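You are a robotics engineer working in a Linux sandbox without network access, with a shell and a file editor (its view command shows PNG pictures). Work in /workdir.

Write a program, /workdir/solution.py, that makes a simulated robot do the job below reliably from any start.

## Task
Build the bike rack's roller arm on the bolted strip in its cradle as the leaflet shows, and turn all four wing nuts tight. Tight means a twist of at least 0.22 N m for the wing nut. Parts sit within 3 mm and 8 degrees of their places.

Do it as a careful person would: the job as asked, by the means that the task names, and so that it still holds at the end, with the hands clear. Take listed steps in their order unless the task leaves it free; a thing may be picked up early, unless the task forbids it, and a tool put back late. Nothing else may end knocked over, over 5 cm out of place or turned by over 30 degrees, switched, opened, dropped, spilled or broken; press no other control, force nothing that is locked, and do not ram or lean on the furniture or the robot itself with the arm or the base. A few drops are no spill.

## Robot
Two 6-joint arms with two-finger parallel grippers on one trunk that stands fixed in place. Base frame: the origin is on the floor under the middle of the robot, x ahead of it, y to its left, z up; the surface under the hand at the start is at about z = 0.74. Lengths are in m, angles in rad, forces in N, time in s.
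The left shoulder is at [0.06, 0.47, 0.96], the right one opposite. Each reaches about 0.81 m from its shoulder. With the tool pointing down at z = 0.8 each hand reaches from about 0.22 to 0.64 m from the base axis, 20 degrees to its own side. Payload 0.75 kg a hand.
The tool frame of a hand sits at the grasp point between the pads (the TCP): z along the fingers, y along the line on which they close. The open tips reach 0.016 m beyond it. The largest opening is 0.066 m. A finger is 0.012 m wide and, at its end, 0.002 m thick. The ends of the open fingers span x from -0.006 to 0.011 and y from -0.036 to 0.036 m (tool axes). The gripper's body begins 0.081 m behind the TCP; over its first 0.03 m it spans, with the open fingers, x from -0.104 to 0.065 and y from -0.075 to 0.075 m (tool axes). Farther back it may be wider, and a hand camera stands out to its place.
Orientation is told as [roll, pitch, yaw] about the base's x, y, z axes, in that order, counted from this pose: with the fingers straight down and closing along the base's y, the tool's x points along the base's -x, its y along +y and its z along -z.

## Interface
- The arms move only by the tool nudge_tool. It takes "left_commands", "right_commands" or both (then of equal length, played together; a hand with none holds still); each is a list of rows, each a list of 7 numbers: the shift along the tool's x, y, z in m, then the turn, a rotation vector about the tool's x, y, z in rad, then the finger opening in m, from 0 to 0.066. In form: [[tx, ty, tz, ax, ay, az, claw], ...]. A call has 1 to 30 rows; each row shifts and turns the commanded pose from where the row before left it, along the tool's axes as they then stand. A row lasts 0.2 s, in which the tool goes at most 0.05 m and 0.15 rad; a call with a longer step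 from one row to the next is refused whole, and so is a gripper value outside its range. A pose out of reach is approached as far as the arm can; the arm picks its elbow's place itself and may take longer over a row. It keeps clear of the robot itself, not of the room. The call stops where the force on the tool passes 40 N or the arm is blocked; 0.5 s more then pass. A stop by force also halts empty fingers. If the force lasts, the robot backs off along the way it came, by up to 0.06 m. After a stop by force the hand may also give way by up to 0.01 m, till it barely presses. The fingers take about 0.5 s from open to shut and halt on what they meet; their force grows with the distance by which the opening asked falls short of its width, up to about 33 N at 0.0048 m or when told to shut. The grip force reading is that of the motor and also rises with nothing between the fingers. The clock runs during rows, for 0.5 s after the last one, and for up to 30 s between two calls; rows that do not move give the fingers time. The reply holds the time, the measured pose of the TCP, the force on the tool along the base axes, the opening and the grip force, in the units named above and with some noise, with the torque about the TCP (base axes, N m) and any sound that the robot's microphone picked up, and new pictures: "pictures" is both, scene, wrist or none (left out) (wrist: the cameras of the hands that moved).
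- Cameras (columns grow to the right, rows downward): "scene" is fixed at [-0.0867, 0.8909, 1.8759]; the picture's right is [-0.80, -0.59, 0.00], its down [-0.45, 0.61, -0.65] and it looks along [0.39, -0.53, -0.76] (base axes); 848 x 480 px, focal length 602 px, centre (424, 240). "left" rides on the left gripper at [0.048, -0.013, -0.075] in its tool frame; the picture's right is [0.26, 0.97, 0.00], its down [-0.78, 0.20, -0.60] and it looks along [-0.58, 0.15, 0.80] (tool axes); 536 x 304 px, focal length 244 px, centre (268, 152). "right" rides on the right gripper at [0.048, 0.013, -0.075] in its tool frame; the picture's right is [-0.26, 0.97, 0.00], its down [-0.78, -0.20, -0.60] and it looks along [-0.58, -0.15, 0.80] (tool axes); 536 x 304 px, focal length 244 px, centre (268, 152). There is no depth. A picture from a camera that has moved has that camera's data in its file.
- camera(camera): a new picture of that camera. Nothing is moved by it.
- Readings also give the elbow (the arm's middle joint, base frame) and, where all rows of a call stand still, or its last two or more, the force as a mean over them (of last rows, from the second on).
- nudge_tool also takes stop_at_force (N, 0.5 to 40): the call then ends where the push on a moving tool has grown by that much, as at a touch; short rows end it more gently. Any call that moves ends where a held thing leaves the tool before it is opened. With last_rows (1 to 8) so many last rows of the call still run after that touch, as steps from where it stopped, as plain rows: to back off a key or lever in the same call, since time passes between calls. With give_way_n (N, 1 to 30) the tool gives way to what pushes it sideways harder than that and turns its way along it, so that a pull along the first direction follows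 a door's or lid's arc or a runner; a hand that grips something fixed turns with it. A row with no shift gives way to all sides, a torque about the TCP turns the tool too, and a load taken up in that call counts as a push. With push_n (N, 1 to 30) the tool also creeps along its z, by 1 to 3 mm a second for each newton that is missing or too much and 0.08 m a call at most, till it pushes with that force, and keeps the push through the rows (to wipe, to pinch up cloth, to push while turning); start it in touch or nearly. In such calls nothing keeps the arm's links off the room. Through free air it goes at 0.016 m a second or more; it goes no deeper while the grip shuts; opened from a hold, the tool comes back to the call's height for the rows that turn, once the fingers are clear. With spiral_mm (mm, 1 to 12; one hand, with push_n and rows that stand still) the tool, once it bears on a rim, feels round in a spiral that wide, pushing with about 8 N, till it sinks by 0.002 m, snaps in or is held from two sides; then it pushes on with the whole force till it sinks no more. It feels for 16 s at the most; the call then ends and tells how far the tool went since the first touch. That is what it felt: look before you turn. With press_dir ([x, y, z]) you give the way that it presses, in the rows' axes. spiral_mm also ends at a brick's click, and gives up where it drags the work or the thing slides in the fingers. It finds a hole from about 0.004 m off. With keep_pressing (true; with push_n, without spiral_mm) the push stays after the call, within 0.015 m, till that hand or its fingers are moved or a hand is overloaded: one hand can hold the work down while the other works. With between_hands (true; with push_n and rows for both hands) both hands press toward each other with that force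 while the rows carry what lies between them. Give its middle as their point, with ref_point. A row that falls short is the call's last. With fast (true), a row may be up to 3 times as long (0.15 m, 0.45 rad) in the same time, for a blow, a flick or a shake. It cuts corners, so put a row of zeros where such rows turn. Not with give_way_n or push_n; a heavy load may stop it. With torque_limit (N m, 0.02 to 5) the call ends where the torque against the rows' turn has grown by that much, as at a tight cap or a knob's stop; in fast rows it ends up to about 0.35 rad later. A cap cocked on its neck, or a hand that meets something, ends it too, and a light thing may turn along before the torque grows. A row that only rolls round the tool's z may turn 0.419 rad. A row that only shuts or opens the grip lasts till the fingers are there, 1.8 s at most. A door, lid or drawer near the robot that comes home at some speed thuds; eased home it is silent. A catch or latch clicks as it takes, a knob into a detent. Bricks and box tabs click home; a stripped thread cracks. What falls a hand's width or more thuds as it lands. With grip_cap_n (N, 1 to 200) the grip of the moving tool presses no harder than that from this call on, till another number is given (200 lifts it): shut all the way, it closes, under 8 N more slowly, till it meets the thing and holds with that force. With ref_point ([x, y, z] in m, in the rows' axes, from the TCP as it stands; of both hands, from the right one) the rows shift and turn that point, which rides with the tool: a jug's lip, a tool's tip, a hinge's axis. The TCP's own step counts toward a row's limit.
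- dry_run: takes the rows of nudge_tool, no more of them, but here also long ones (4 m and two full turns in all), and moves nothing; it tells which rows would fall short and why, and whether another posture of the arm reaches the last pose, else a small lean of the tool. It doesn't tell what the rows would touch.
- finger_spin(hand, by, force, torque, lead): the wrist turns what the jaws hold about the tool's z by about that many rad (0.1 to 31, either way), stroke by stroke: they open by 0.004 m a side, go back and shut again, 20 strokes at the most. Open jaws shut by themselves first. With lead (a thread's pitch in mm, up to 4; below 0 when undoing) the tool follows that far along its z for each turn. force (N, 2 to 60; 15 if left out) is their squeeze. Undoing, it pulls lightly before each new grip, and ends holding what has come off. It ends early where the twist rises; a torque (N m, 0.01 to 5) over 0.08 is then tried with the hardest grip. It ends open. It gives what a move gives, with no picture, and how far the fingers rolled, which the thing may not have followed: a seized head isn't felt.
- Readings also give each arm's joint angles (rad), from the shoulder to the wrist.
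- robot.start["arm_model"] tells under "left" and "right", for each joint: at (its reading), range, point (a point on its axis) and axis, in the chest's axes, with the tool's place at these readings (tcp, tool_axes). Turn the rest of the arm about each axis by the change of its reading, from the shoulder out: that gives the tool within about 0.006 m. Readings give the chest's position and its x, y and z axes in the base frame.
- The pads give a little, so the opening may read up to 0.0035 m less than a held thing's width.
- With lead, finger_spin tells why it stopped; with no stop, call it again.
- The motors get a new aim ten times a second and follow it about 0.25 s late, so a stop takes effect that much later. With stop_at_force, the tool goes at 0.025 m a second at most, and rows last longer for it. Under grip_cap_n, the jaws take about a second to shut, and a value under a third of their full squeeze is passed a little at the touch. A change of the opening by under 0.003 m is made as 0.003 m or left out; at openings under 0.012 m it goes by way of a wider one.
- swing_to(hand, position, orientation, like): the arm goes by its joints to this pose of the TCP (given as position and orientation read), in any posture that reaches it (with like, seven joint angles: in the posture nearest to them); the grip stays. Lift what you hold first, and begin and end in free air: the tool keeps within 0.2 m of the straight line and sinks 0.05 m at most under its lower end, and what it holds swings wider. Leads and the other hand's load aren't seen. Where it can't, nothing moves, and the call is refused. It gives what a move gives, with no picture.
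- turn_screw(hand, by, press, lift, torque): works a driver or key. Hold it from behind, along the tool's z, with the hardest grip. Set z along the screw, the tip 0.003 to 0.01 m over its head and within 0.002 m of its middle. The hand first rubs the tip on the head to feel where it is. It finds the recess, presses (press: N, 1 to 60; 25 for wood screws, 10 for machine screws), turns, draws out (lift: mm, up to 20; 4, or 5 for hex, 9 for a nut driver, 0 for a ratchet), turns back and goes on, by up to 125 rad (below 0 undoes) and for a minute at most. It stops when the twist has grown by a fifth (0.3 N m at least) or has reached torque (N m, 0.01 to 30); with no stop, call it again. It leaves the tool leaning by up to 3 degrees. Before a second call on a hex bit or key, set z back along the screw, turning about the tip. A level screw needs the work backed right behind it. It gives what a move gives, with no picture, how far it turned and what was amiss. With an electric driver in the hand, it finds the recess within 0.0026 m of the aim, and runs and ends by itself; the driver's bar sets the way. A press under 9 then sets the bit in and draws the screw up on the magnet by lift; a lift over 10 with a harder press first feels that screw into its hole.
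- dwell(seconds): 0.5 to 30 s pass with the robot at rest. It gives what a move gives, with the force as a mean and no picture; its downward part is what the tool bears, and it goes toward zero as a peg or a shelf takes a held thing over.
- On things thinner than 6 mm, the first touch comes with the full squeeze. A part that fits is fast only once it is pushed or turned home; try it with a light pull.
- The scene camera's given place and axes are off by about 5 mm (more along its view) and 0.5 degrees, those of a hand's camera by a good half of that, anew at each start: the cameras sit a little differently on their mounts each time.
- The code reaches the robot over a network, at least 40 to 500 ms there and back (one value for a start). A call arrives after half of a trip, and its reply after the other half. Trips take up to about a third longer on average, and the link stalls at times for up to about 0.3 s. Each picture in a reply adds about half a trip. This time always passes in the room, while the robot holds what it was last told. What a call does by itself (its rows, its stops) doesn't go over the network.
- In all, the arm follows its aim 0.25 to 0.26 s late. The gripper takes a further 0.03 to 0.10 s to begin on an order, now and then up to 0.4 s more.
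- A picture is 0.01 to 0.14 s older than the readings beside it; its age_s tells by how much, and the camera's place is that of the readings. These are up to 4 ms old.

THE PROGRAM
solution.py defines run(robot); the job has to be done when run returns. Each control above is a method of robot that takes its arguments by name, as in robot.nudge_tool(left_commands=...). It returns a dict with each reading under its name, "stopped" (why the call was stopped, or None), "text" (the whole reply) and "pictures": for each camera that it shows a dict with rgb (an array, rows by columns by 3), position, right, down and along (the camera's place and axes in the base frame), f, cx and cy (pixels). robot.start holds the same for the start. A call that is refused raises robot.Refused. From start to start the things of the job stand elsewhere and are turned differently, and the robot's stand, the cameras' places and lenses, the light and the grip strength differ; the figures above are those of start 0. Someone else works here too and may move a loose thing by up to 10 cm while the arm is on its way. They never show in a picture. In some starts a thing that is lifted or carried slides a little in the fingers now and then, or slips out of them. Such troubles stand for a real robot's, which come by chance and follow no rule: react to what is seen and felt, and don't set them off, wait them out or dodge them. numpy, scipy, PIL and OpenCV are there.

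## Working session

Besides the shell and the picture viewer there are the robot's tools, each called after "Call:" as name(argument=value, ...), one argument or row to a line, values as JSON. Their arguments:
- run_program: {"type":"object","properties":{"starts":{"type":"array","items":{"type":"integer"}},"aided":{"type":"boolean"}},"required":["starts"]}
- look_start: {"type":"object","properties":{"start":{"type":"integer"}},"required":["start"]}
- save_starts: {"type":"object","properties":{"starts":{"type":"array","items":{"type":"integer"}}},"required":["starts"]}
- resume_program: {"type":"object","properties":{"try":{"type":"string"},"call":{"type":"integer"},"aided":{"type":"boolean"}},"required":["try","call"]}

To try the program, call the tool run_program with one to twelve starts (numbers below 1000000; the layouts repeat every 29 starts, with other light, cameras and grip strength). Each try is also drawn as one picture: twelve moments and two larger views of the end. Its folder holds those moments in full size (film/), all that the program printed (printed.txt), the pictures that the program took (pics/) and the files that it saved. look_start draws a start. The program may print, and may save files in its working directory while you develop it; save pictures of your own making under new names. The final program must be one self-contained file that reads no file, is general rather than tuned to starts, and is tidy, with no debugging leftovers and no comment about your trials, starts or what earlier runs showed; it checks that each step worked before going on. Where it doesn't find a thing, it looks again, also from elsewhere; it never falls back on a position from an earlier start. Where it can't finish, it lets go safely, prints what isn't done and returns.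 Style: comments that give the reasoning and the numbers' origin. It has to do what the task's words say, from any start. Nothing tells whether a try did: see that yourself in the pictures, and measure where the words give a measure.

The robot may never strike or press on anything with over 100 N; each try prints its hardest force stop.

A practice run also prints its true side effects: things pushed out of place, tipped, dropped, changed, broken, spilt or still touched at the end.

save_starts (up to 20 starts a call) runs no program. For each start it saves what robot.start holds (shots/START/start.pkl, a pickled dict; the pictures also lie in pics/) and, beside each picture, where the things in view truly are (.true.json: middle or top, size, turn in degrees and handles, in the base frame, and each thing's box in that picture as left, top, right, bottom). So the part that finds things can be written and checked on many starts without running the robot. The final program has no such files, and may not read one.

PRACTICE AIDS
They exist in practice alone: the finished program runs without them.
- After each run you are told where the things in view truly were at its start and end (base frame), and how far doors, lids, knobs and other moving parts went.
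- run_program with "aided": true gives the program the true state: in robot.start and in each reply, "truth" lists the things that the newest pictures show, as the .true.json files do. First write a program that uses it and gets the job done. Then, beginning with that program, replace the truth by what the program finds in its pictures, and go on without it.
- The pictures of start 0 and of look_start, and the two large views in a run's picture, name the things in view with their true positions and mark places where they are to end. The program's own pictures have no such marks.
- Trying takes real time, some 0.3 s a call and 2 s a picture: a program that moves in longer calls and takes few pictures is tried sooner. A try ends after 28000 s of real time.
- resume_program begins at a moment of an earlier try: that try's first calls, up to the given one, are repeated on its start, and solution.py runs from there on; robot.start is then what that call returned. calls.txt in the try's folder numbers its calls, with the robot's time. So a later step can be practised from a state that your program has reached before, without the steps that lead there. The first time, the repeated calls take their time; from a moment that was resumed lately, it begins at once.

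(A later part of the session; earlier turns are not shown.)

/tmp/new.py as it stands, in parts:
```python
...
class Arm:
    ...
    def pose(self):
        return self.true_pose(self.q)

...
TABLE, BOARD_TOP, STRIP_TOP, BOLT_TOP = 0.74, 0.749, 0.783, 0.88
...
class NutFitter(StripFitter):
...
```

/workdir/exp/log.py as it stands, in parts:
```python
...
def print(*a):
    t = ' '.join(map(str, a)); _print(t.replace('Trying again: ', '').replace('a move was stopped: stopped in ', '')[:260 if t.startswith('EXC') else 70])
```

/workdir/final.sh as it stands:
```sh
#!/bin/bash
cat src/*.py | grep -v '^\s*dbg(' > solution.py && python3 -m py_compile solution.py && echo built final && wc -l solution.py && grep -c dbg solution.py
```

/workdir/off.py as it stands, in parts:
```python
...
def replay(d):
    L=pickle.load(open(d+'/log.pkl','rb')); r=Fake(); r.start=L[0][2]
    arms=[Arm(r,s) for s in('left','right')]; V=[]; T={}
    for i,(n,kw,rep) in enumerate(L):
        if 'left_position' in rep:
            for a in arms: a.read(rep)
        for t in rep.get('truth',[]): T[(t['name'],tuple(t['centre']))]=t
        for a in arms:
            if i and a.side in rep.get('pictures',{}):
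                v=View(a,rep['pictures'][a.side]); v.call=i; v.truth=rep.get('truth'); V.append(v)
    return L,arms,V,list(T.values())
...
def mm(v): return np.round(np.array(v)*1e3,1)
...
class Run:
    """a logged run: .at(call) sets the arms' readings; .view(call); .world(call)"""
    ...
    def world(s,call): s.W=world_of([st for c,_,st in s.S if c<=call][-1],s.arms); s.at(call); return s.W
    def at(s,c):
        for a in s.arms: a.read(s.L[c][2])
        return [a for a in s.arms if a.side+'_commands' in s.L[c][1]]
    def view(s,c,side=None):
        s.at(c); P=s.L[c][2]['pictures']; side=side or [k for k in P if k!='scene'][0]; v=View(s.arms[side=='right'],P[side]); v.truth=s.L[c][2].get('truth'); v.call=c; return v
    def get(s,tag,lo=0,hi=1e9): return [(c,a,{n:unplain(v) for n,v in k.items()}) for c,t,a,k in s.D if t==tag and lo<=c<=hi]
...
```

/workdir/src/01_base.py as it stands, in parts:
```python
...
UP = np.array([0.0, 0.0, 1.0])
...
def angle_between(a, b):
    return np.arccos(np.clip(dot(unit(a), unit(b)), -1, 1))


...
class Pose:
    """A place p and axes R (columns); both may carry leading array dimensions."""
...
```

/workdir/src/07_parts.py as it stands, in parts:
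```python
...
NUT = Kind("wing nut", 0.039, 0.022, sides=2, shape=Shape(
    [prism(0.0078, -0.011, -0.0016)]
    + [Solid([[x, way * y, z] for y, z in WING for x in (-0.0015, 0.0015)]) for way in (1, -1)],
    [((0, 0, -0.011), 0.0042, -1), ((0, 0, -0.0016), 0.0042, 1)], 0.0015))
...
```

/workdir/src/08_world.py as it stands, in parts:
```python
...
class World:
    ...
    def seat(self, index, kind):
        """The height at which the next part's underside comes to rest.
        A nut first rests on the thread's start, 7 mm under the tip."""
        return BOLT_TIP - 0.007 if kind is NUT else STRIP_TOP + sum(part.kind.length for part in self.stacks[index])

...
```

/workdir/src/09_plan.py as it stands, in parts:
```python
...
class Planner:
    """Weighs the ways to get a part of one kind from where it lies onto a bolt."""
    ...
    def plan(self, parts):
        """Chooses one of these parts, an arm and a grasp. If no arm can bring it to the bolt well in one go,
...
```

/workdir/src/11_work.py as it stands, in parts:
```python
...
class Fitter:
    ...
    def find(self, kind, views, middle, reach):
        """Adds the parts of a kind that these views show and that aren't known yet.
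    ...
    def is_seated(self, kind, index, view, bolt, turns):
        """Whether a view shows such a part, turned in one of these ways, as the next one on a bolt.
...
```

```bash
cd /workdir; cat > t122.py <<'E'
from off import *
for name,c,idx in (('044_start134',1359,2),('044_start134',1362,2),('044_start129',1553,2),('044_start133',925,None),('044_start128',643,0),('044_start135',1212,None),('044_start130',728,None)):
    R=Run(name); W=R.world(c); F=NutFitter(W)
    if idx is None: idx=R.get('nut',c-1,c+4)[0][1][0]
    v=R.view(c); was=R.get('nut',c-1,c+8)[0][2]['was']
    bolt=Pose(was.p-(W.seat(idx,NUT)+NUT.length/2-BOLT_TOP)*UP,W.bolt(idx).R)
    n=len(W.stacks[idx]); print(name,c,idx,F.is_seated(NUT,idx,v,bolt,[was.R]),len(W.stacks[idx])-n)
# the search that took a tight nut for a loose one, and the one for the fallen nut
for name,calls,idx in (('044_start129',range(1572,1591),2),('044_start134',range(1360,1366),2)):
    R=Run(name); W=R.world(calls[0]); F=NutFitter(W); W.loose=[]
    V=[R.view(c) for c in calls if R.L[c][2].get('pictures')]
    F.find(NUT,V,W.bolt(idx).p,(0.15,0.15)); print(name,len(V),[(mm(p.pose.p-W.bolt(idx).p),round(float(p.score),2),int(np.degrees(angle_between(p.pose.z,UP)))) for p in W.loose])
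    if W.loose:
        R.at(calls[-1]); m=Planner(W,NUT,idx).plan(W.loose); print(m.part is not None and (m.arm.side,m.cost,m.width,m.stop is not None))
E
python3 t122.py
```

```text
044_start134 1359 2 False 0
044_start134 1362 2 False 0
044_start129 1553 2 False 0
044_start133 925 1 True 1
044_start128 643 0 True 1
044_start135 1212 2 True 1
044_start130 728 3 True 1
044_start129 6 [(array([ -1. , -18. ,   1.3]), 0.37, 11)]
('right', np.float64(-2.8998330843353344), 0.039, False)
044_start134 2 [(array([ -0.8, -19.6,  -4.7]), 0.52, 116)]
('right', np.float64(-0.19592546140027345), 0.039, True)
```

```bash
cd /workdir; cp -r src bak/src_1925; ./final.sh; awk 'length>120' solution.py | wc -l; python3 -m pyflakes solution.py 2>&1 | head; kill $(cat /tmp/memlog.pid) 2>/dev/null; md5sum solution.py
```

```text
built final
2925 solution.py
0
0
python3.13: No module named pyflakes
a588a4b449a91860cb872ae12918382d  solution.py
```

Call:
run_program(
  starts=[136,137,138,139,140,141,142,143,144,145,146,147],
  aided=false,
)

```text
start 136: the program ran to its end; ended at 2276 s after 1366 calls; force stops 0; side effects: none; picture: runs/045_start136/film.png
truly, at the start (base frame, m): top strip middle [0.573, 0.129, 0.768], turned -92.0 degrees; rack roller middle [0.388, 0.418, 0.77], turned 95.0 degrees; nylon washer middle [0.41, 0.487, 0.759], turned -90.0 degrees; nylon washer middle [0.41, 0.553, 0.759], turned -90.0 degrees; short spacer middle [0.343, 0.338, 0.754], turned 87.0 degrees; rack roller middle [0.574, -0.276, 0.779], turned -80.0 degrees; nylon washer middle [0.41, -0.227, 0.759], turned -90.0 degrees; nylon washer middle [0.41, -0.293, 0.759], turned -90.0 degrees; short spacer middle [0.486, -0.187, 0.76], turned -91.0 degrees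; rope pulley middle [0.569, -0.192, 0.755], turned 48.0 degrees; long spacer middle [0.468, 0.534, 0.784], turned 83.0 degrees; wing nut middle [0.335, 0.528, 0.757], turned 5.0 degrees; wing nut middle [0.292, 0.526, 0.748], turned -88.0 degrees; wing nut middle [0.317, -0.251, 0.757], turned 42.0 degrees; wing nut middle [0.473, -0.314, 0.757], turned -75.0 degrees; bolted strip middle [0.47, 0.13, 0.823], turned -90.0 degrees
truly, at the end (base frame, m): top strip middle [0.469, 0.13, 0.861], turned -91.0 degrees; rack roller middle [0.471, 0.374, 0.818], turned 98.0 degrees; short spacer middle [0.468, 0.061, 0.797], turned -158.0 degrees; rack roller middle [0.468, -0.111, 0.818], turned 145.0 degrees; short spacer middle [0.469, 0.061, 0.839], turned -174.0 degrees; rope pulley middle [0.47, 0.061, 0.818], turned -1.0 degrees; long spacer middle [0.469, 0.13, 0.818], turned 67.0 degrees; wing nut middle [0.47, 0.373, 0.88], turned -113.0 degrees; wing nut middle [0.469, 0.131, 0.88], turned 56.0 degrees; left peg board middle [0.445, 0.52, 0.751], turned -90.0 degrees; right peg board middle [0.445, -0.26, 0.752], turned -90.0 degrees; plywood spacer middle [0.099, -0.853, 0.931], turned 92.0 degrees
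The roller arm is built and its four wing nuts are tight.

start 137: the program ran to its end; ended at 2713 s after 1579 calls; force stops 0; side effects: none; picture: runs/045_start137/film.png
truly, at the start (base frame, m): top strip middle [0.63, 0.099, 0.768], turned -90.0 degrees; rack roller middle [0.599, 0.406, 0.77], turned -30.0 degrees; nylon washer middle [0.46, 0.487, 0.759], turned -90.0 degrees; nylon washer middle [0.46, 0.553, 0.759], turned -90.0 degrees; short spacer middle [0.414, 0.402, 0.754], turned 109.0 degrees; rack roller middle [0.615, -0.246, 0.779], turned 102.0 degrees; short spacer middle [0.344, -0.211, 0.754], turned -56.0 degrees; rope pulley middle [0.607, -0.328, 0.755], turned -133.0 degrees; long spacer middle [0.368, 0.49, 0.784], turned -12.0 degrees; wing nut middle [0.536, 0.556, 0.757], turned -77.0 degrees; wing nut middle [0.344, 0.555, 0.748], turned -174.0 degrees; wing nut middle [0.416, -0.246, 0.757], turned 157.0 degrees; wing nut middle [0.392, -0.327, 0.757], turned 89.0 degrees; bolted strip middle [0.52, 0.13, 0.823], turned -90.0 degrees; arm cradle middle [0.52, 0.13, 0.76], turned -90.0 degrees; right peg board middle [0.509, -0.275, 0.752], turned -81.0 degrees
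truly, at the end (base frame, m): top strip middle [0.52, 0.13, 0.861], turned -90.0 degrees; rack roller middle [0.52, 0.371, 0.818], turned -25.0 degrees; short spacer middle [0.518, 0.06, 0.797], turned 23.0 degrees; short spacer middle [0.521, 0.06, 0.839], turned 89.0 degrees; rope pulley middle [0.52, 0.06, 0.818], turned -39.0 degrees; long spacer middle [0.52, 0.13, 0.818], turned 22.0 degrees; wing nut middle [0.52, 0.371, 0.88], turned 51.0 degrees; wing nut middle [0.519, 0.06, 0.88], turned -43.0 degrees; wing nut middle [0.519, -0.112, 0.88], turned 97.0 degrees; wing nut middle [0.519, 0.13, 0.88], turned -125.0 degrees; left peg board middle [0.493, 0.521, 0.751], turned -90.0 degrees; plywood spacer middle [0.149, -0.853, 0.931], turned 92.0 degrees
Trying again: the fingers closed to 0.0296 m on a wing nut.
Trying again: a move was stopped: stopped in row 1 (right hand): the held thing left the tool; the commanded pose is now the measured one.
Trying again: a move was stopped: stopped in row 1 (right hand): the held thing left the tool; the commanded pose is now the measured one.
Trying again: a move was stopped: stopped in row 1 (left hand): the held thing left the tool; the commanded pose is now the measured one.
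Trying again: the fingers closed to 0.0024 m on a wing nut.
The roller arm is built and its four wing nuts are tight.

start 138: the program ran to its end; ended at 2870 s after 1649 calls; force stops 0; side effects: none; picture: runs/045_start138/film.png
truly, at the start (base frame, m): top strip middle [0.575, 0.102, 0.768], turned -91.0 degrees; rack roller middle [0.511, 0.412, 0.779], turned -29.0 degrees; nylon washer middle [0.41, 0.437, 0.759], turned -90.0 degrees; nylon washer middle [0.41, 0.503, 0.759], turned -90.0 degrees; short spacer middle [0.381, 0.341, 0.754], turned -10.0 degrees; rack roller middle [0.55, -0.277, 0.779], turned -90.0 degrees; nylon washer middle [0.41, -0.277, 0.759], turned -90.0 degrees; nylon washer middle [0.41, -0.343, 0.759], turned -90.0 degrees; short spacer middle [0.347, -0.232, 0.759], turned 18.0 degrees; long spacer middle [0.554, 0.532, 0.784], turned 22.0 degrees; wing nut middle [0.353, 0.464, 0.757], turned 147.0 degrees; wing nut middle [0.33, 0.544, 0.748], turned 107.0 degrees; wing nut middle [0.336, -0.392, 0.748], turned -101.0 degrees; wing nut middle [0.598, -0.268, 0.748], turned 71.0 degrees; bolted strip middle [0.47, 0.08, 0.823], turned -90.0 degrees; arm cradle middle [0.47, 0.08, 0.76], turned -90.0 degrees
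truly, at the end (base frame, m): top strip middle [0.468, 0.083, 0.861], turned -91.0 degrees; rack roller middle [0.47, 0.325, 0.818], turned -24.0 degrees; rack roller middle [0.465, -0.159, 0.818], turned -92.0 degrees; long spacer middle [0.468, 0.084, 0.818], turned -23.0 degrees; wing nut middle [0.469, 0.325, 0.88], turned -131.0 degrees; wing nut middle [0.468, 0.013, 0.88], turned 102.0 degrees; left peg board middle [0.444, 0.471, 0.751], turned -90.0 degrees; right peg board middle [0.447, -0.31, 0.752], turned -90.0 degrees
Trying again: a move was stopped: stopped in row 3 (left hand): the held thing left the tool; the commanded pose is now the measured one.
The roller arm is built and its four wing nuts are tight.

start 139: the program ran to its end; ended at 2299 s after 1370 calls; force stops 0; side effects: none; picture: runs/045_start139/film.png
truly, at the start (base frame, m): top strip middle [0.627, -0.06, 0.768], turned -87.0 degrees; rack roller middle [0.629, 0.276, 0.779], turned -157.0 degrees; nylon washer middle [0.468, 0.275, 0.759], turned -88.0 degrees; nylon washer middle [0.466, 0.341, 0.759], turned -88.0 degrees; short spacer middle [0.538, 0.278, 0.763], turned -88.0 degrees; rack roller middle [0.576, -0.355, 0.757], turned -178.0 degrees; nylon washer middle [0.458, -0.43, 0.759], turned -90.0 degrees; nylon washer middle [0.458, -0.496, 0.759], turned -90.0 degrees; short spacer middle [0.528, -0.43, 0.763], turned -90.0 degrees; rope pulley middle [0.613, -0.511, 0.756], turned 53.0 degrees; long spacer middle [0.606, 0.346, 0.784], turned -88.0 degrees; wing nut middle [0.385, 0.322, 0.757], turned 65.0 degrees; wing nut middle [0.517, 0.341, 0.757], turned -54.0 degrees; wing nut middle [0.414, -0.425, 0.757], turned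 -171.0 degrees; wing nut middle [0.368, -0.489, 0.757], turned -79.0 degrees; bolted strip middle [0.52, -0.07, 0.823], turned -90.0 degrees
truly, at the end (base frame, m): top strip middle [0.518, -0.069, 0.861], turned -90.0 degrees; rack roller middle [0.519, 0.173, 0.818], turned -161.0 degrees; rack roller middle [0.519, -0.31, 0.818], turned -168.0 degrees; rope pulley middle [0.519, -0.139, 0.818], turned -70.0 degrees; long spacer middle [0.518, -0.069, 0.818], turned -68.0 degrees; wing nut middle [0.519, -0.311, 0.879], turned -41.0 degrees; wing nut middle [0.519, 0.172, 0.88], turned 30.0 degrees; wing nut middle [0.519, -0.069, 0.88], turned 70.0 degrees; wing nut middle [0.519, -0.139, 0.88], turned 90.0 degrees; right peg board middle [0.492, -0.462, 0.752], turned -91.0 degrees; left peg board middle [0.5, 0.308, 0.751], turned -87.0 degrees
The roller arm is built and its four wing nuts are tight.

start 140: the program ran to its end; ended at 3156 s after 1818 calls; force stops 0; side effects: arm nut3 is still touched; picture: runs/045_start140/film.png
truly, at the start (base frame, m): top strip middle [0.525, 0.113, 0.768], turned -91.0 degrees; rack roller middle [0.311, 0.384, 0.77], turned 26.0 degrees; nylon washer middle [0.352, 0.482, 0.759], turned -90.0 degrees; nylon washer middle [0.352, 0.548, 0.759], turned -90.0 degrees; short spacer middle [0.534, 0.468, 0.761], turned 50.0 degrees; rack roller middle [0.514, -0.31, 0.779], turned -173.0 degrees; nylon washer middle [0.388, -0.226, 0.759], turned -92.0 degrees; nylon washer middle [0.386, -0.292, 0.759], turned -92.0 degrees; short spacer middle [0.334, -0.241, 0.763], turned 152.0 degrees; rope pulley middle [0.446, -0.251, 0.76], turned 58.0 degrees; long spacer middle [0.442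, 0.64, 0.758], turned 174.0 degrees; wing nut middle [0.25, 0.48, 0.757], turned 52.0 degrees; wing nut middle [0.243, 0.547, 0.75], turned 69.0 degrees; wing nut middle [0.342, -0.18, 0.748], turned -100.0 degrees; wing nut middle [0.343, -0.33, 0.748], turned -132.0 degrees; bolted strip middle [0.42, 0.13, 0.823], turned -90.0 degrees
truly, at the end (base frame, m): top strip middle [0.419, 0.133, 0.861], turned -90.0 degrees; rack roller middle [0.42, 0.373, 0.818], turned 28.0 degrees; short spacer middle [0.42, 0.061, 0.797], turned 25.0 degrees; rack roller middle [0.419, -0.109, 0.818], turned -178.0 degrees; short spacer middle [0.421, 0.062, 0.839], turned 75.0 degrees; rope pulley middle [0.42, 0.062, 0.818], turned -102.0 degrees; long spacer middle [0.419, 0.133, 0.818], turned -104.0 degrees; wing nut middle [0.42, 0.373, 0.88], turned 72.0 degrees; wing nut middle [0.42, 0.132, 0.88], turned 126.0 degrees; left peg board middle [0.386, 0.515, 0.751], turned -90.0 degrees; right peg board middle [0.422, -0.26, 0.752], turned -92.0 degrees
Trying again: a move was stopped: stopped in row 9 (left hand): the held thing left the tool; the commanded pose is now the measured one.
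Giving up: no wing nut could be brought onto bolt 3. Not done: wing nut tight on bolt 3, last check of the wing nuts.

start 141: the program ran to its end; ended at 2500 s after 1373 calls; force stops 0; side effects: none; picture: runs/045_start141/film.png
truly, at the start (base frame, m): top strip middle [0.629, 0.068, 0.768], turned -89.0 degrees; rack roller middle [0.598, 0.388, 0.779], turned -88.0 degrees; nylon washer middle [0.458, 0.383, 0.759], turned -88.0 degrees; nylon washer middle [0.456, 0.449, 0.759], turned -88.0 degrees; short spacer middle [0.528, 0.386, 0.763], turned -88.0 degrees; rack roller middle [0.6, -0.327, 0.779], turned -90.0 degrees; nylon washer middle [0.46, -0.327, 0.759], turned -90.0 degrees; nylon washer middle [0.46, -0.393, 0.759], turned -90.0 degrees; short spacer middle [0.506, -0.431, 0.76], turned 14.0 degrees; rope pulley middle [0.581, -0.41, 0.756], turned -146.0 degrees; long spacer middle [0.6, 0.481, 0.784], turned 68.0 degrees; wing nut middle [0.518, 0.484, 0.75], turned -16.0 degrees; wing nut middle [0.338, 0.465, 0.748], turned -24.0 degrees; wing nut middle [0.501, -0.319, 0.757], turned -70.0 degrees; wing nut middle [0.38, -0.432, 0.75], turned 20.0 degrees; bolted strip middle [0.52, 0.03, 0.823], turned -90.0 degrees
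truly, at the end (base frame, m): top strip middle [0.519, 0.03, 0.861], turned -91.0 degrees; rack roller middle [0.52, 0.271, 0.818], turned -92.0 degrees; short spacer middle [0.52, -0.039, 0.839], turned -53.0 degrees; rack roller middle [0.518, -0.21, 0.818], turned -89.0 degrees; short spacer middle [0.518, -0.039, 0.797], turned 179.0 degrees; rope pulley middle [0.519, -0.039, 0.818], turned -36.0 degrees; long spacer middle [0.518, 0.03, 0.818], turned -31.0 degrees; wing nut middle [0.52, 0.272, 0.88], turned -133.0 degrees; wing nut middle [0.519, 0.031, 0.88], turned 44.0 degrees; wing nut middle [0.518, -0.211, 0.88], turned -90.0 degrees; wing nut middle [0.518, -0.039, 0.88], turned 37.0 degrees; left peg board middle [0.491, 0.418, 0.751], turned -88.0 degrees; right peg board middle [0.495, -0.359, 0.752], turned -90.0 degrees
Trying again: the wing nut has slipped out of the right hand.
The roller arm is built and its four wing nuts are tight.

start 142: the program ran to its end; ended at 2144 s after 1353 calls; force stops 0; side effects: none; picture: runs/045_start142/film.png
truly, at the start (base frame, m): top strip middle [0.624, 0.076, 0.768], turned -88.0 degrees; rack roller middle [0.432, 0.291, 0.77], turned -79.0 degrees; nylon washer middle [0.428, 0.426, 0.759], turned -92.0 degrees; nylon washer middle [0.431, 0.492, 0.759], turned -92.0 degrees; short spacer middle [0.517, 0.407, 0.763], turned 9.0 degrees; rack roller middle [0.658, -0.27, 0.758], turned -94.0 degrees; nylon washer middle [0.442, -0.276, 0.759], turned -91.0 degrees; nylon washer middle [0.441, -0.342, 0.759], turned -91.0 degrees; short spacer middle [0.607, -0.235, 0.759], turned -116.0 degrees; rope pulley middle [0.586, -0.389, 0.753], turned -45.0 degrees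; long spacer middle [0.605, 0.575, 0.758], turned -180.0 degrees; wing nut middle [0.497, 0.452, 0.757], turned -4.0 degrees; wing nut middle [0.356, 0.534, 0.748], turned 85.0 degrees; wing nut middle [0.367, -0.23, 0.747], turned 150.0 degrees; wing nut middle [0.363, -0.362, 0.757], turned 62.0 degrees; bolted strip middle [0.52, 0.08, 0.823], turned -90.0 degrees
truly, at the end (base frame, m): top strip middle [0.519, 0.081, 0.861], turned -90.0 degrees; rack roller middle [0.519, 0.322, 0.818], turned -58.0 degrees; short spacer middle [0.521, 0.011, 0.839], turned 90.0 degrees; rack roller middle [0.521, -0.161, 0.818], turned -130.0 degrees; short spacer middle [0.519, 0.01, 0.797], turned -178.0 degrees; rope pulley middle [0.52, 0.01, 0.818], turned 65.0 degrees; long spacer middle [0.519, 0.08, 0.818], turned 156.0 degrees; wing nut middle [0.52, 0.322, 0.88], turned -135.0 degrees; wing nut middle [0.52, 0.011, 0.88], turned 60.0 degrees; wing nut middle [0.52, 0.081, 0.88], turned 4.0 degrees; wing nut middle [0.52, -0.161, 0.88], turned 19.0 degrees; left peg board middle [0.465, 0.459, 0.751], turned -92.0 degrees; right peg board middle [0.476, -0.31, 0.752], turned -91.0 degrees
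Trying again: the wing nut does not sit in the fingers as it should.
The roller arm is built and its four wing nuts are tight.

start 143: the program ran to its end; ended at 2492 s after 1434 calls; force stops 0; side effects: none; picture: runs/045_start143/film.png
truly, at the start (base frame, m): top strip middle [0.523, 0.116, 0.768], turned -88.0 degrees; rack roller middle [0.327, 0.338, 0.77], turned -56.0 degrees; nylon washer middle [0.36, 0.437, 0.759], turned -90.0 degrees; nylon washer middle [0.36, 0.503, 0.759], turned -90.0 degrees; short spacer middle [0.422, 0.41, 0.763], turned 150.0 degrees; rack roller middle [0.521, -0.297, 0.779], turned -179.0 degrees; nylon washer middle [0.36, -0.277, 0.759], turned -90.0 degrees; nylon washer middle [0.36, -0.343, 0.759], turned -90.0 degrees; short spacer middle [0.439, -0.238, 0.76], turned 99.0 degrees; rope pulley middle [0.551, -0.361, 0.753], turned 25.0 degrees; long spacer middle [0.285, 0.41, 0.784], turned -46.0 degrees; wing nut middle [0.425, 0.519, 0.757], turned -4.0 degrees; wing nut middle [0.254, 0.53, 0.757], turned -96.0 degrees; wing nut middle [0.461, -0.294, 0.757], turned 167.0 degrees; wing nut middle [0.471, -0.341, 0.757], turned 12.0 degrees; bolted strip middle [0.42, 0.08, 0.823], turned -90.0 degrees
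truly, at the end (base frame, m): top strip middle [0.418, 0.082, 0.861], turned -90.0 degrees; rack roller middle [0.421, 0.322, 0.818], turned -54.0 degrees; rack roller middle [0.418, -0.159, 0.818], turned -180.0 degrees; rope pulley middle [0.419, 0.011, 0.818], turned 33.0 degrees; wing nut middle [0.419, 0.081, 0.88], turned 53.0 degrees; wing nut middle [0.419, 0.011, 0.88], turned 88.0 degrees; wing nut middle [0.418, -0.16, 0.88], turned 90.0 degrees; wing nut middle [0.42, 0.323, 0.88], turned -146.0 degrees; left peg board middle [0.393, 0.47, 0.751], turned -90.0 degrees; right peg board middle [0.395, -0.31, 0.752], turned -90.0 degrees
Trying again: a move was stopped: stopped in row 6 (right hand): the held thing left the tool; the commanded pose is now the measured one.
The roller arm is built and its four wing nuts are tight.

start 144: the program ran to its end; ended at 2411 s after 1435 calls; force stops 0; side effects: none; picture: runs/045_start144/film.png
truly, at the start (base frame, m): top strip middle [0.63, -0.07, 0.768], turned -90.0 degrees; rack roller middle [0.522, 0.268, 0.779], turned -85.0 degrees; nylon washer middle [0.461, 0.293, 0.759], turned -88.0 degrees; nylon washer middle [0.459, 0.359, 0.759], turned -88.0 degrees; short spacer middle [0.401, 0.197, 0.754], turned -129.0 degrees; rack roller middle [0.633, -0.452, 0.779], turned 38.0 degrees; nylon washer middle [0.472, -0.429, 0.759], turned -90.0 degrees; nylon washer middle [0.472, -0.495, 0.759], turned -90.0 degrees; short spacer middle [0.539, -0.462, 0.763], turned -17.0 degrees; rope pulley middle [0.58, -0.54, 0.753], turned 171.0 degrees; long spacer middle [0.574, 0.361, 0.784], turned 138.0 degrees; wing nut middle [0.36, 0.344, 0.757], turned -61.0 degrees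; wing nut middle [0.512, 0.372, 0.757], turned -179.0 degrees; wing nut middle [0.42, -0.441, 0.757], turned -149.0 degrees; wing nut middle [0.356, -0.409, 0.748], turned -124.0 degrees; bolted strip middle [0.52, -0.07, 0.823], turned -90.0 degrees
truly, at the end (base frame, m): top strip middle [0.518, -0.07, 0.861], turned -89.0 degrees; short spacer middle [0.518, -0.139, 0.839], turned 89.0 degrees; rack roller middle [0.518, -0.31, 0.818], turned 42.0 degrees; short spacer middle [0.518, -0.141, 0.797], turned -121.0 degrees; rope pulley middle [0.518, -0.14, 0.818], turned -81.0 degrees; wing nut middle [0.518, -0.07, 0.88], turned -53.0 degrees; wing nut middle [0.517, 0.172, 0.88], turned 82.0 degrees; wing nut middle [0.519, -0.311, 0.879], turned -49.0 degrees; left peg board middle [0.494, 0.327, 0.751], turned -88.0 degrees; right peg board middle [0.51, -0.464, 0.752], turned -90.0 degrees
Trying again: a move was stopped: stopped in row 3 (right hand): the held thing left the tool; the commanded pose is now the measured one.
Trying again: the fingers closed to 0.0143 m on a wing nut.
Trying again: the wing nut has slipped out of the right hand.
The roller arm is built and its four wing nuts are tight.

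start 145: the program ran to its end; ended at 866 s after 546 calls; force stops 0; side effects: none; picture: runs/045_start145/film.png
truly, at the start (base frame, m): top strip middle [0.621, 0.089, 0.768], turned -85.0 degrees; rack roller middle [0.412, 0.369, 0.77], turned -62.0 degrees; nylon washer middle [0.46, 0.487, 0.759], turned -90.0 degrees; nylon washer middle [0.46, 0.553, 0.759], turned -90.0 degrees; short spacer middle [0.401, 0.44, 0.759], turned 73.0 degrees; rack roller middle [0.69, -0.195, 0.758], turned -93.0 degrees; nylon washer middle [0.46, -0.227, 0.759], turned -90.0 degrees; nylon washer middle [0.46, -0.293, 0.759], turned -90.0 degrees; short spacer middle [0.524, -0.202, 0.763], turned -54.0 degrees; rope pulley middle [0.571, -0.308, 0.756], turned 150.0 degrees; long spacer middle [0.692, 0.523, 0.758], turned -102.0 degrees; wing nut middle [0.542, 0.552, 0.757], turned 140.0 degrees; wing nut middle [0.369, 0.597, 0.748], turned -142.0 degrees; wing nut middle [0.397, -0.187, 0.748], turned 28.0 degrees; wing nut middle [0.357, -0.275, 0.757], turned 25.0 degrees; right peg board middle [0.495, -0.26, 0.752], turned -90.0 degrees
truly, at the end (base frame, m): top strip middle [0.614, 0.087, 0.768], turned -82.0 degrees; rack roller middle [0.52, 0.371, 0.818], turned -61.0 degrees; nylon washer middle [0.52, 0.372, 0.85], turned -91.0 degrees; short spacer middle [0.52, 0.061, 0.797], turned 150.0 degrees; rack roller middle [0.519, -0.112, 0.818], turned 170.0 degrees; nylon washer middle [0.52, -0.112, 0.85], turned 23.0 degrees; short spacer middle [0.52, 0.06, 0.839], turned -89.0 degrees; rope pulley middle [0.52, 0.06, 0.818], turned 130.0 degrees; long spacer middle [0.52, 0.129, 0.818], turned 66.0 degrees; wing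 nut middle [0.54, 0.554, 0.757], turned 140.0 degrees; wing nut middle [0.369, 0.597, 0.748], turned -142.0 degrees; wing nut middle [0.396, -0.187, 0.748], turned 28.0 degrees; wing nut middle [0.345, -0.262, 0.751], turned 71.0 degrees; left peg board middle [0.496, 0.521, 0.751], turned -90.0 degrees; right peg board middle [0.495, -0.26, 0.752], turned -90.0 degrees
Trying again: the top strip is not where it was.
Trying again: the hands can't reach both ends of the top strip.
Trying again: the hands can't reach both ends of the top strip.
Trying again: the hands can't reach both ends of the top strip.
Trying again: the hands can't reach both ends of the top strip.
Giving up: the top strip could not be set on the bolts. Not done: top strip on the bolts, wing nut tight on bolt 1, wing nut tight on bolt 4, wing nut tight on bolt 2, wing nut tight on bolt 3, last check of the wing nuts.

start 146: the program ran to its end; ended at 2974 s after 1634 calls; force stops 0; side effects: none; picture: runs/045_start146/film.png
truly, at the start (base frame, m): top strip middle [0.573, -0.004, 0.768], turned -86.0 degrees; rack roller middle [0.393, 0.307, 0.77], turned 65.0 degrees; nylon washer middle [0.41, 0.387, 0.759], turned -90.0 degrees; nylon washer middle [0.41, 0.453, 0.759], turned -90.0 degrees; short spacer middle [0.454, 0.391, 0.763], turned 0.0 degrees; rack roller middle [0.471, -0.396, 0.779], turned -73.0 degrees; nylon washer middle [0.421, -0.338, 0.759], turned -86.0 degrees; nylon washer middle [0.426, -0.404, 0.759], turned -86.0 degrees; short spacer middle [0.491, -0.333, 0.763], turned -86.0 degrees; rope pulley middle [0.554, -0.398, 0.756], turned 74.0 degrees; long spacer middle [0.459, 0.469, 0.784], turned -11.0 degrees; wing nut middle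 [0.346, 0.476, 0.757], turned -63.0 degrees; wing nut middle [0.309, 0.348, 0.75], turned -8.0 degrees; wing nut middle [0.359, -0.291, 0.747], turned 180.0 degrees; wing nut middle [0.357, -0.409, 0.76], turned -176.0 degrees; bolted strip middle [0.47, 0.03, 0.823], turned -90.0 degrees
truly, at the end (base frame, m): top strip middle [0.467, 0.03, 0.861], turned -91.0 degrees; rack roller middle [0.47, 0.273, 0.818], turned 62.0 degrees; rack roller middle [0.465, -0.212, 0.818], turned -75.0 degrees; short spacer middle [0.468, -0.04, 0.797], turned 67.0 degrees; rope pulley middle [0.468, -0.04, 0.818], turned -106.0 degrees; long spacer middle [0.468, 0.029, 0.818], turned -24.0 degrees; wing nut middle [0.468, 0.03, 0.88], turned -4.0 degrees; wing nut middle [0.467, -0.04, 0.88], turned -116.0 degrees; wing nut middle [0.466, -0.212, 0.88], turned 89.0 degrees; wing nut middle [0.47, 0.271, 0.88], turned -135.0 degrees; left peg board middle [0.447, 0.42, 0.751], turned -90.0 degrees; right peg board middle [0.46, -0.369, 0.752], turned -86.0 degrees
Trying again: a move was stopped: stopped in row 1 (left hand): the held thing left the tool; the commanded pose is now the measured one.
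Trying again: a move was stopped: stopped in row 2 (left hand): the held thing left the tool; the commanded pose is now the measured one.
Trying again: the fingers closed to 0.0103 m on a wing nut.
Trying again: a move was stopped: stopped in row 1 (left hand): the held thing left the tool; the commanded pose is now the measured one.
Trying again: the wing nut has slipped out of the left hand.
The roller arm is built and its four wing nuts are tight.

start 147: the program ran to its end; ended at 2777 s after 1479 calls; force stops 0; side effects: none; picture: runs/045_start147/film.png
truly, at the start (base frame, m): top strip middle [0.581, 0.102, 0.768], turned -93.0 degrees; rack roller middle [0.569, 0.429, 0.779], turned -69.0 degrees; nylon washer middle [0.41, 0.437, 0.759], turned -90.0 degrees; nylon washer middle [0.41, 0.503, 0.759], turned -90.0 degrees; short spacer middle [0.48, 0.437, 0.763], turned -90.0 degrees; rack roller middle [0.581, -0.268, 0.779], turned 148.0 degrees; nylon washer middle [0.411, -0.274, 0.759], turned -87.0 degrees; nylon washer middle [0.415, -0.34, 0.759], turned -87.0 degrees; short spacer middle [0.481, -0.27, 0.763], turned -87.0 degrees; rope pulley middle [0.52, -0.376, 0.753], turned -22.0 degrees; long spacer middle [0.486, 0.517, 0.784], turned 23.0 degrees; wing nut middle [0.288, 0.498, 0.747], turned -101.0 degrees; wing nut middle [0.354, 0.519, 0.757], turned 171.0 degrees; wing nut middle [0.364, -0.245, 0.75], turned 14.0 degrees; wing nut middle [0.331, -0.317, 0.757], turned 172.0 degrees; bolted strip middle [0.47, 0.08, 0.823], turned -90.0 degrees
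truly, at the end (base frame, m): top strip middle [0.469, 0.081, 0.861], turned -90.0 degrees; rack roller middle [0.471, 0.321, 0.818], turned -73.0 degrees; short spacer middle [0.47, 0.01, 0.839], turned 21.0 degrees; rack roller middle [0.47, -0.162, 0.818], turned 146.0 degrees; short spacer middle [0.471, 0.01, 0.797], turned 90.0 degrees; rope pulley middle [0.47, 0.01, 0.818], turned 96.0 degrees; long spacer middle [0.47, 0.08, 0.818], turned 45.0 degrees; wing nut middle [0.47, 0.08, 0.88], turned 147.0 degrees; wing nut middle [0.47, -0.161, 0.88], turned 90.0 degrees; wing nut middle [0.47, 0.01, 0.88], turned 65.0 degrees; wing nut middle [0.47, 0.322, 0.88], turned -102.0 degrees; left peg board middle [0.448, 0.469, 0.751], turned -90.0 degrees; right peg board middle [0.448, -0.306, 0.752], turned -87.0 degrees
Trying again: the fingers closed to 0.0102 m on a wing nut.
The roller arm is built and its four wing nuts are tight.
```

View /workdir/runs/045_start140/film.png

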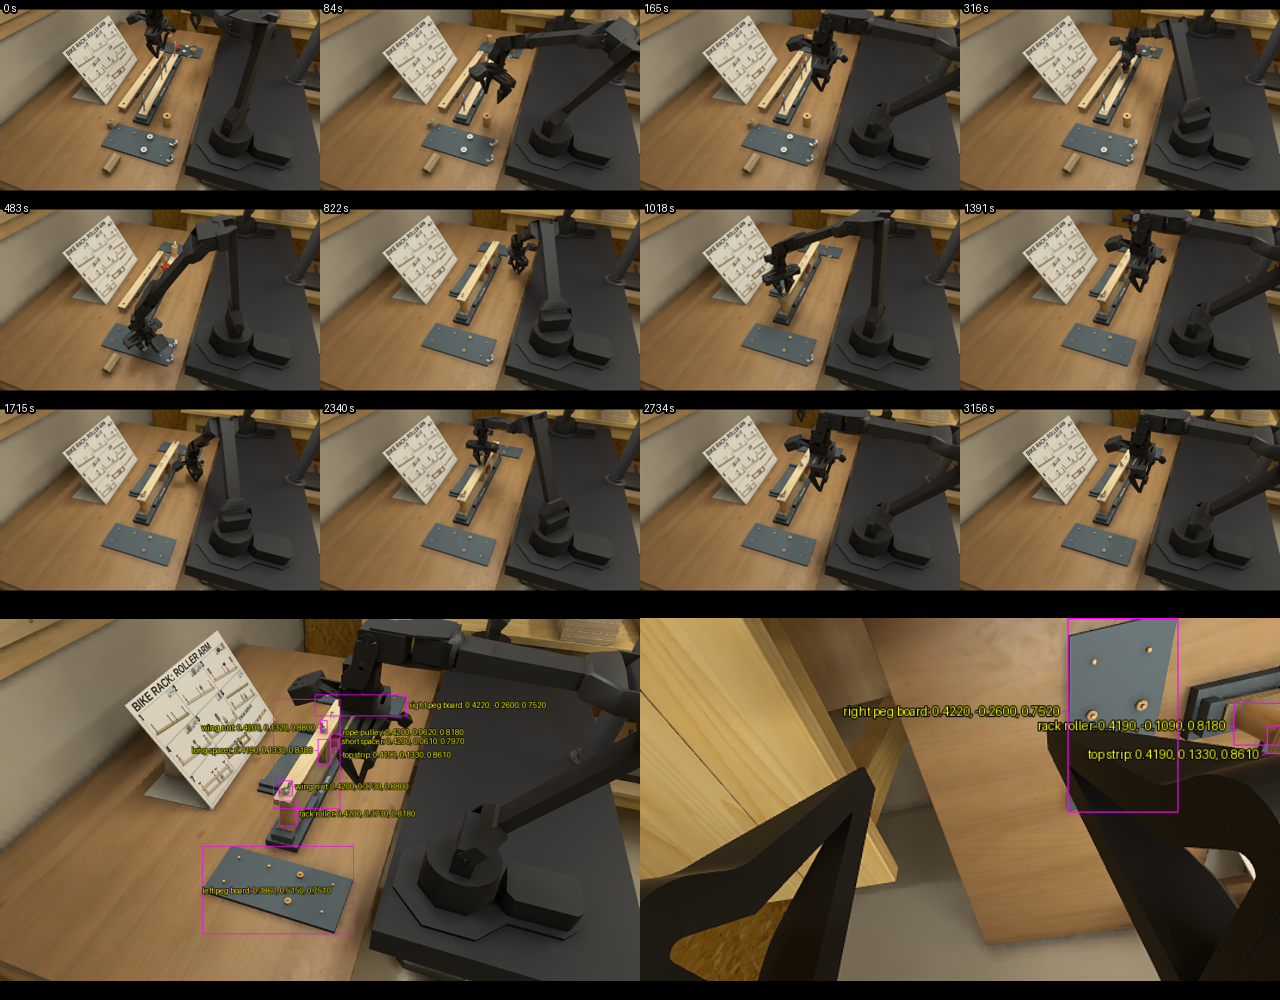

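```bash
cd /workdir; cat src/12_strip.py; ls runs/045_start140 runs/045_start140/film; grep -n -i "stop" runs/045_start140/calls.txt | cut -c1-200 | head; sed -n 1,3p runs/045_start140/calls.txt | cut -c1-300; ls runs/045_start140/pics | tail -3
```

```text
# ---------------------------------------------------------------- the top strip

STRIP_OPENING = STRIP[0] + 0.018


def strip_end(strip, index):
    return strip @ Pose((0, BOLT_Y[index], 0))


def strip_grasp(world, arm, index, places, limit):
    """The best hold on one end of the top strip at all these places, and on the bolts: its cost, and the tool's pose in
    that end's axes. The fingers close across the width, near the hole. They may lean along the strip; leaning across
    it, they hold it by two edges, which friction allows."""
    inward, along, across, flip = lattice((-0.014, 0.004, 0.024, 0.045, 0.07, 0.1), np.radians(np.arange(-50, 51, 10)),
                                          np.radians(np.arange(-15, 16, 5)), (-1, 1)).T
    turned = about(1, across) @ about(0, along) @ about(2, flip * np.pi / 2) @ TOOL_DOWN
    grasps = Pose(np.outer(inward, (0, -arm.sign, 0)) - apply(turned, [PAD_X, 0, 0.008]), turned)
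    lying = [strip_end(place, index) @ grasps for place in places]
    built = world.bolt(index).shifted((BUILT_TOP - STRIP[2] / 2 - BOLT_TOP) * UP) @ grasps
    # The camera should look steeply down at the hole, and have it well inside its picture.
    camera = grasps @ arm.mount
    hole = camera.inv().p
    cost = (np.maximum(reach_cost(arm, lying[0], 0.01), reach_cost(arm, lying[-1], 0.14)) + reach_cost(arm, built, 0.05)
            + 0.5 * along ** 2 + 12 * across ** 2 + 6 * np.abs(inward - 0.01)
            + np.where(arm.room(backed(lying[0], APPROACH)) > 0, 0, NO_WAY)
            + 3 * np.maximum(angle_between(camera.p, UP) - 0.5, 0)
            + 5 * np.maximum(np.abs(hole[:, 1] / hole[:, 2]) - 0.45, 0))
    best = (limit, None)
    for k in np.argsort(cost):
        if cost[k] >= best[0]:
            break
        gap = 0.01
        for poses in (lying[-1][k].shifted(np.arange(0, 0.15, 0.02)[:, None] * UP),
                      backed(lying[0][k], [0.02, APPROACH]),
                      lying[0][k].toward(lying[-1][k], np.linspace(0, 1, 6)),
                      built[k].shifted(np.arange(0, 0.05, 0.02)[:, None] * UP)):
            if gap > 0.003:
                gap = min(gap, world.clearance(arm, poses, STRIP_OPENING, but=[world.top_strip]).min())
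        if gap > 0.003 and cost[k] + 150 * (0.01 - gap) < best[0]:
            best = (cost[k] + 150 * (0.01 - gap), grasps[k])
    return best if best[1] else (NO_WAY, None)


def plan_strip(world):
    """For both hands in their order: the arm, its end and its grasp; and the place at which the second hand takes hold.
    Where the strip lies far out and to one side, the nearer hand first slides it over its rest toward the other."""
    here, best = world.top_strip.pose, (NO_WAY, None, None)
    first, second = sorted(zip(world.arms, STRIP_ENDS),
                           key=lambda own: norm(own[0].shoulder - strip_end(here, own[1]).p))
    skin = STRIP_SHAPE.solids[0].skin(0.008)
    # The rest's blocks are 0.135 m from its middle and 0.044 m wide, so they still carry the strip after these moves.
    places, askew = [(0, here)], turn_vector(here.R)[2]
    places += [(0.5 + 3 * far, here.shifted([-0.005, -first[0].sign * far, 0]).turned(-share * askew * UP))
               for far in (0, 0.03, 0.06, 0.09, 0.12) for share in (0, 1)]
    obstacles = world.bodies([world.top_strip, world.rest])
    for cost, place in places:
        if place is not here and min(body.gap(place.out(skin), 0.01).min() for body in obstacles) < 0.004:
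            continue
        far, far_grasp = strip_grasp(world, *second, [place], best[0] - cost - 0.2)
        if far_grasp:
            near, near_grasp = strip_grasp(world, *first, [here, place], best[0] - cost - far)
            if near_grasp:
                best = (cost + far + near, [(*first, near_grasp), (*second, far_grasp)], place)
    if best[1] is None:
        raise Trouble("the hands can't reach both ends of the top strip")
    dbg("strip plan", cost=best[0], was=here, now=best[2], turned=[np.r_[1e3 * g.p[1], np.degrees(Rotation.from_matrix(g.R @ TOOL_DOWN).as_euler("zxy"))] for _, _, g in best[1]])
    return best[1:]


class StripFitter(Fitter):
    """The top strip goes over all four bolts at once, so it takes both hands."""

    def __init__(self, world):
        super().__init__(world)
        self.way_back = {}      # for each hand, the poses through which it has lifted the strip

    def take_end(self, arm, index, grasp):
        """Closes a hand on its end of the top strip."""
        world, hands = self.world, Hands(arm)
        end = Part(STRIP_ENDS[index], strip_end(world.top_strip.pose, index))
        hands.grip(OPEN)
        world.go(arm, backed(end.pose @ grasp, APPROACH))
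        fit = Fit(end, [look(arm)], [slide(0.005), slide(0.001, [UP]), twist(0.015)], sum(world.stacks, []))
        dbg("strip end", share=fit.share, count=fit.count, was=end.pose, now=fit.pose)
        if fit.share < 0.4:
            raise Trouble("the top strip is not where it was")
        tool = fit.pose @ grasp
        hands.grip(STRIP_OPENING)
        hands.creep([tool], tool.z)
        hands.grip(0)
        dbg("closed", width=arm.width, off=tool.into(arm.pose.p))
        if not -0.005 < arm.width - STRIP[0] < 0.004:
            raise Trouble(f"the fingers closed to {arm.width:.4f} m on the top strip")
        arm.held = Part(end.kind, arm.pose.inv() @ fit.pose)

    def take_strip(self):
        world = self.world
        self.way_back = {}
        holds, place = plan_strip(world)
        for arm, index, grasp in holds:
            self.take_end(arm, index, grasp)
            if place is not world.top_strip.pose:
                Hands(arm).line([strip_end(place, index).shifted(0.002 * UP) @ grasp], 0.008)
                world.top_strip.pose = place
        hands = Hands(*world.arms)
        # The arms reach higher the nearer they come, so the last 20 mm are gained on the way to the bolts.
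        level = (BOLT_TIP + STRIP[2] / 2 - place.p[2]) * UP
        shifts = np.array([0 * UP, 0.015 * UP, level,
                           level + 0.02 * UP + (world.bolted.pose.p - place.p) * [0.4, 0, 0]])
        self.way_back = {arm: arm.pose.shifted(shifts) for arm in world.arms}
        for k in (1, 2, 3):
            hands.line([way[k] for way in self.way_back.values()], 0.008 if k == 1 else 0.015)

    def release_strip(self, arms):
        """Opens these hands and lifts them clear."""
        for arm in arms:
            arm.held = None
        Hands(*arms).grip(STRIP_OPENING)
        for arm in arms:
            self.rise(arm, max(arm.pose.p[2] + 0.02, self.world.top_strip.pose.p[2] + 0.04))
            Hands(arm).grip(OPEN)

    def lay_back(self):
        """After trouble, puts the top strip back on its rest with the hands that still have it."""
        world = self.world
        ways = {arm: way for arm, way in self.way_back.items() if arm.holds()}
        for arm in world.arms:
            if arm not in ways:
                self.release_strip([arm])
        if ways:
            hands, ways = Hands(*ways), list(ways.values())
            away = norm((hands.poses[0].p - ways[0].p[0])[:2]) > 0.02
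            if away:
                hands.line([Pose((*pose.p[:2], way.p[3, 2]), pose.R) for pose, way in zip(hands.poses, ways)], 0.008)
            for k in (3, 2, 1) if away else (1,):
                hands.line([way[k] for way in ways], 0.015)
            hands.lower(0.017)
            self.release_strip(hands.arms)

    def set_strip(self):
        """Takes the top strip from its rest and lowers it over the bolts."""
        world, hands = self.world, Hands(*self.world.arms)
        for attempt in range(5):
            try:
                if attempt:
                    self.lay_back()
                    world.top_strip.pose = self.find_strip(world.top_strip.pose, world.bolted.pose)[0]
                if self.cradle_lost:
                    self.find_cradle()
                self.take_strip()
                bolts, depth = self.thread(hands, list(STRIP_ENDS),
                                           [world.bolted.pose.R @ arm.held.pose.R.T for arm in world.arms])
                short = hands.lower(BOLT_TIP - depth - BUILT_TOP + STRIP[2])
                dbg("lowered", off=short)
                if short.max() > 0.008:
                    raise Trouble("the top strip jams on the bolts")
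                break
            except Trouble as trouble:
                print(f"Trying again: {trouble}.")
                dbg("trouble", str(trouble))
        else:
            raise Trouble("the top strip could not be set on the bolts")
        world.top_strip.pose = world.bolted.pose.shifted((BUILT_TOP - STRIP[2] / 2) * UP)
        world.strip_on = True
        self.release_strip(world.arms)
        for arm, index, bolt in zip(world.arms, STRIP_ENDS, bolts):
            self.check_strip(arm, index, bolt)

    def check_strip(self, arm, index, bolt):
        """The top strip is down if its end shows at the right height, with the bolt standing out of it."""
        def is_down(view):
            fit = self.fit_site(index, view, bolt, 0.002)
            dbg("strip down", share=fit.share, was=bolt, now=fit.pose)
            return fit.share > 0.35 and fit.pose.p[2] < bolt.p[2] + 0.0045

        sights = [(bolt.p, facing * arm.sign, 0.15) for facing in (0, -1.2)]
        if not is_down(look(arm)) and not any(map(is_down, self.tour(arm, sights, 0.15))):
            raise Trouble("the top strip does not lie on the spacers")
runs/045_start140:
calls.txt
film
film.png
pics
printed.txt
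solution.py

runs/045_start140/film:
00_0s.png
01_84s.png
02_165s.png
03_316s.png
04_483s.png
05_822s.png
06_1018s.png
07_1391s.png
08_1715s.png
09_2340s.png
10_2734s.png
11_3156s.png
1 1.9 s nudge_tool
2 5.8 s nudge_tool
3 8.2 s nudge_tool
983_right.png
999_right.json
999_right.png
```

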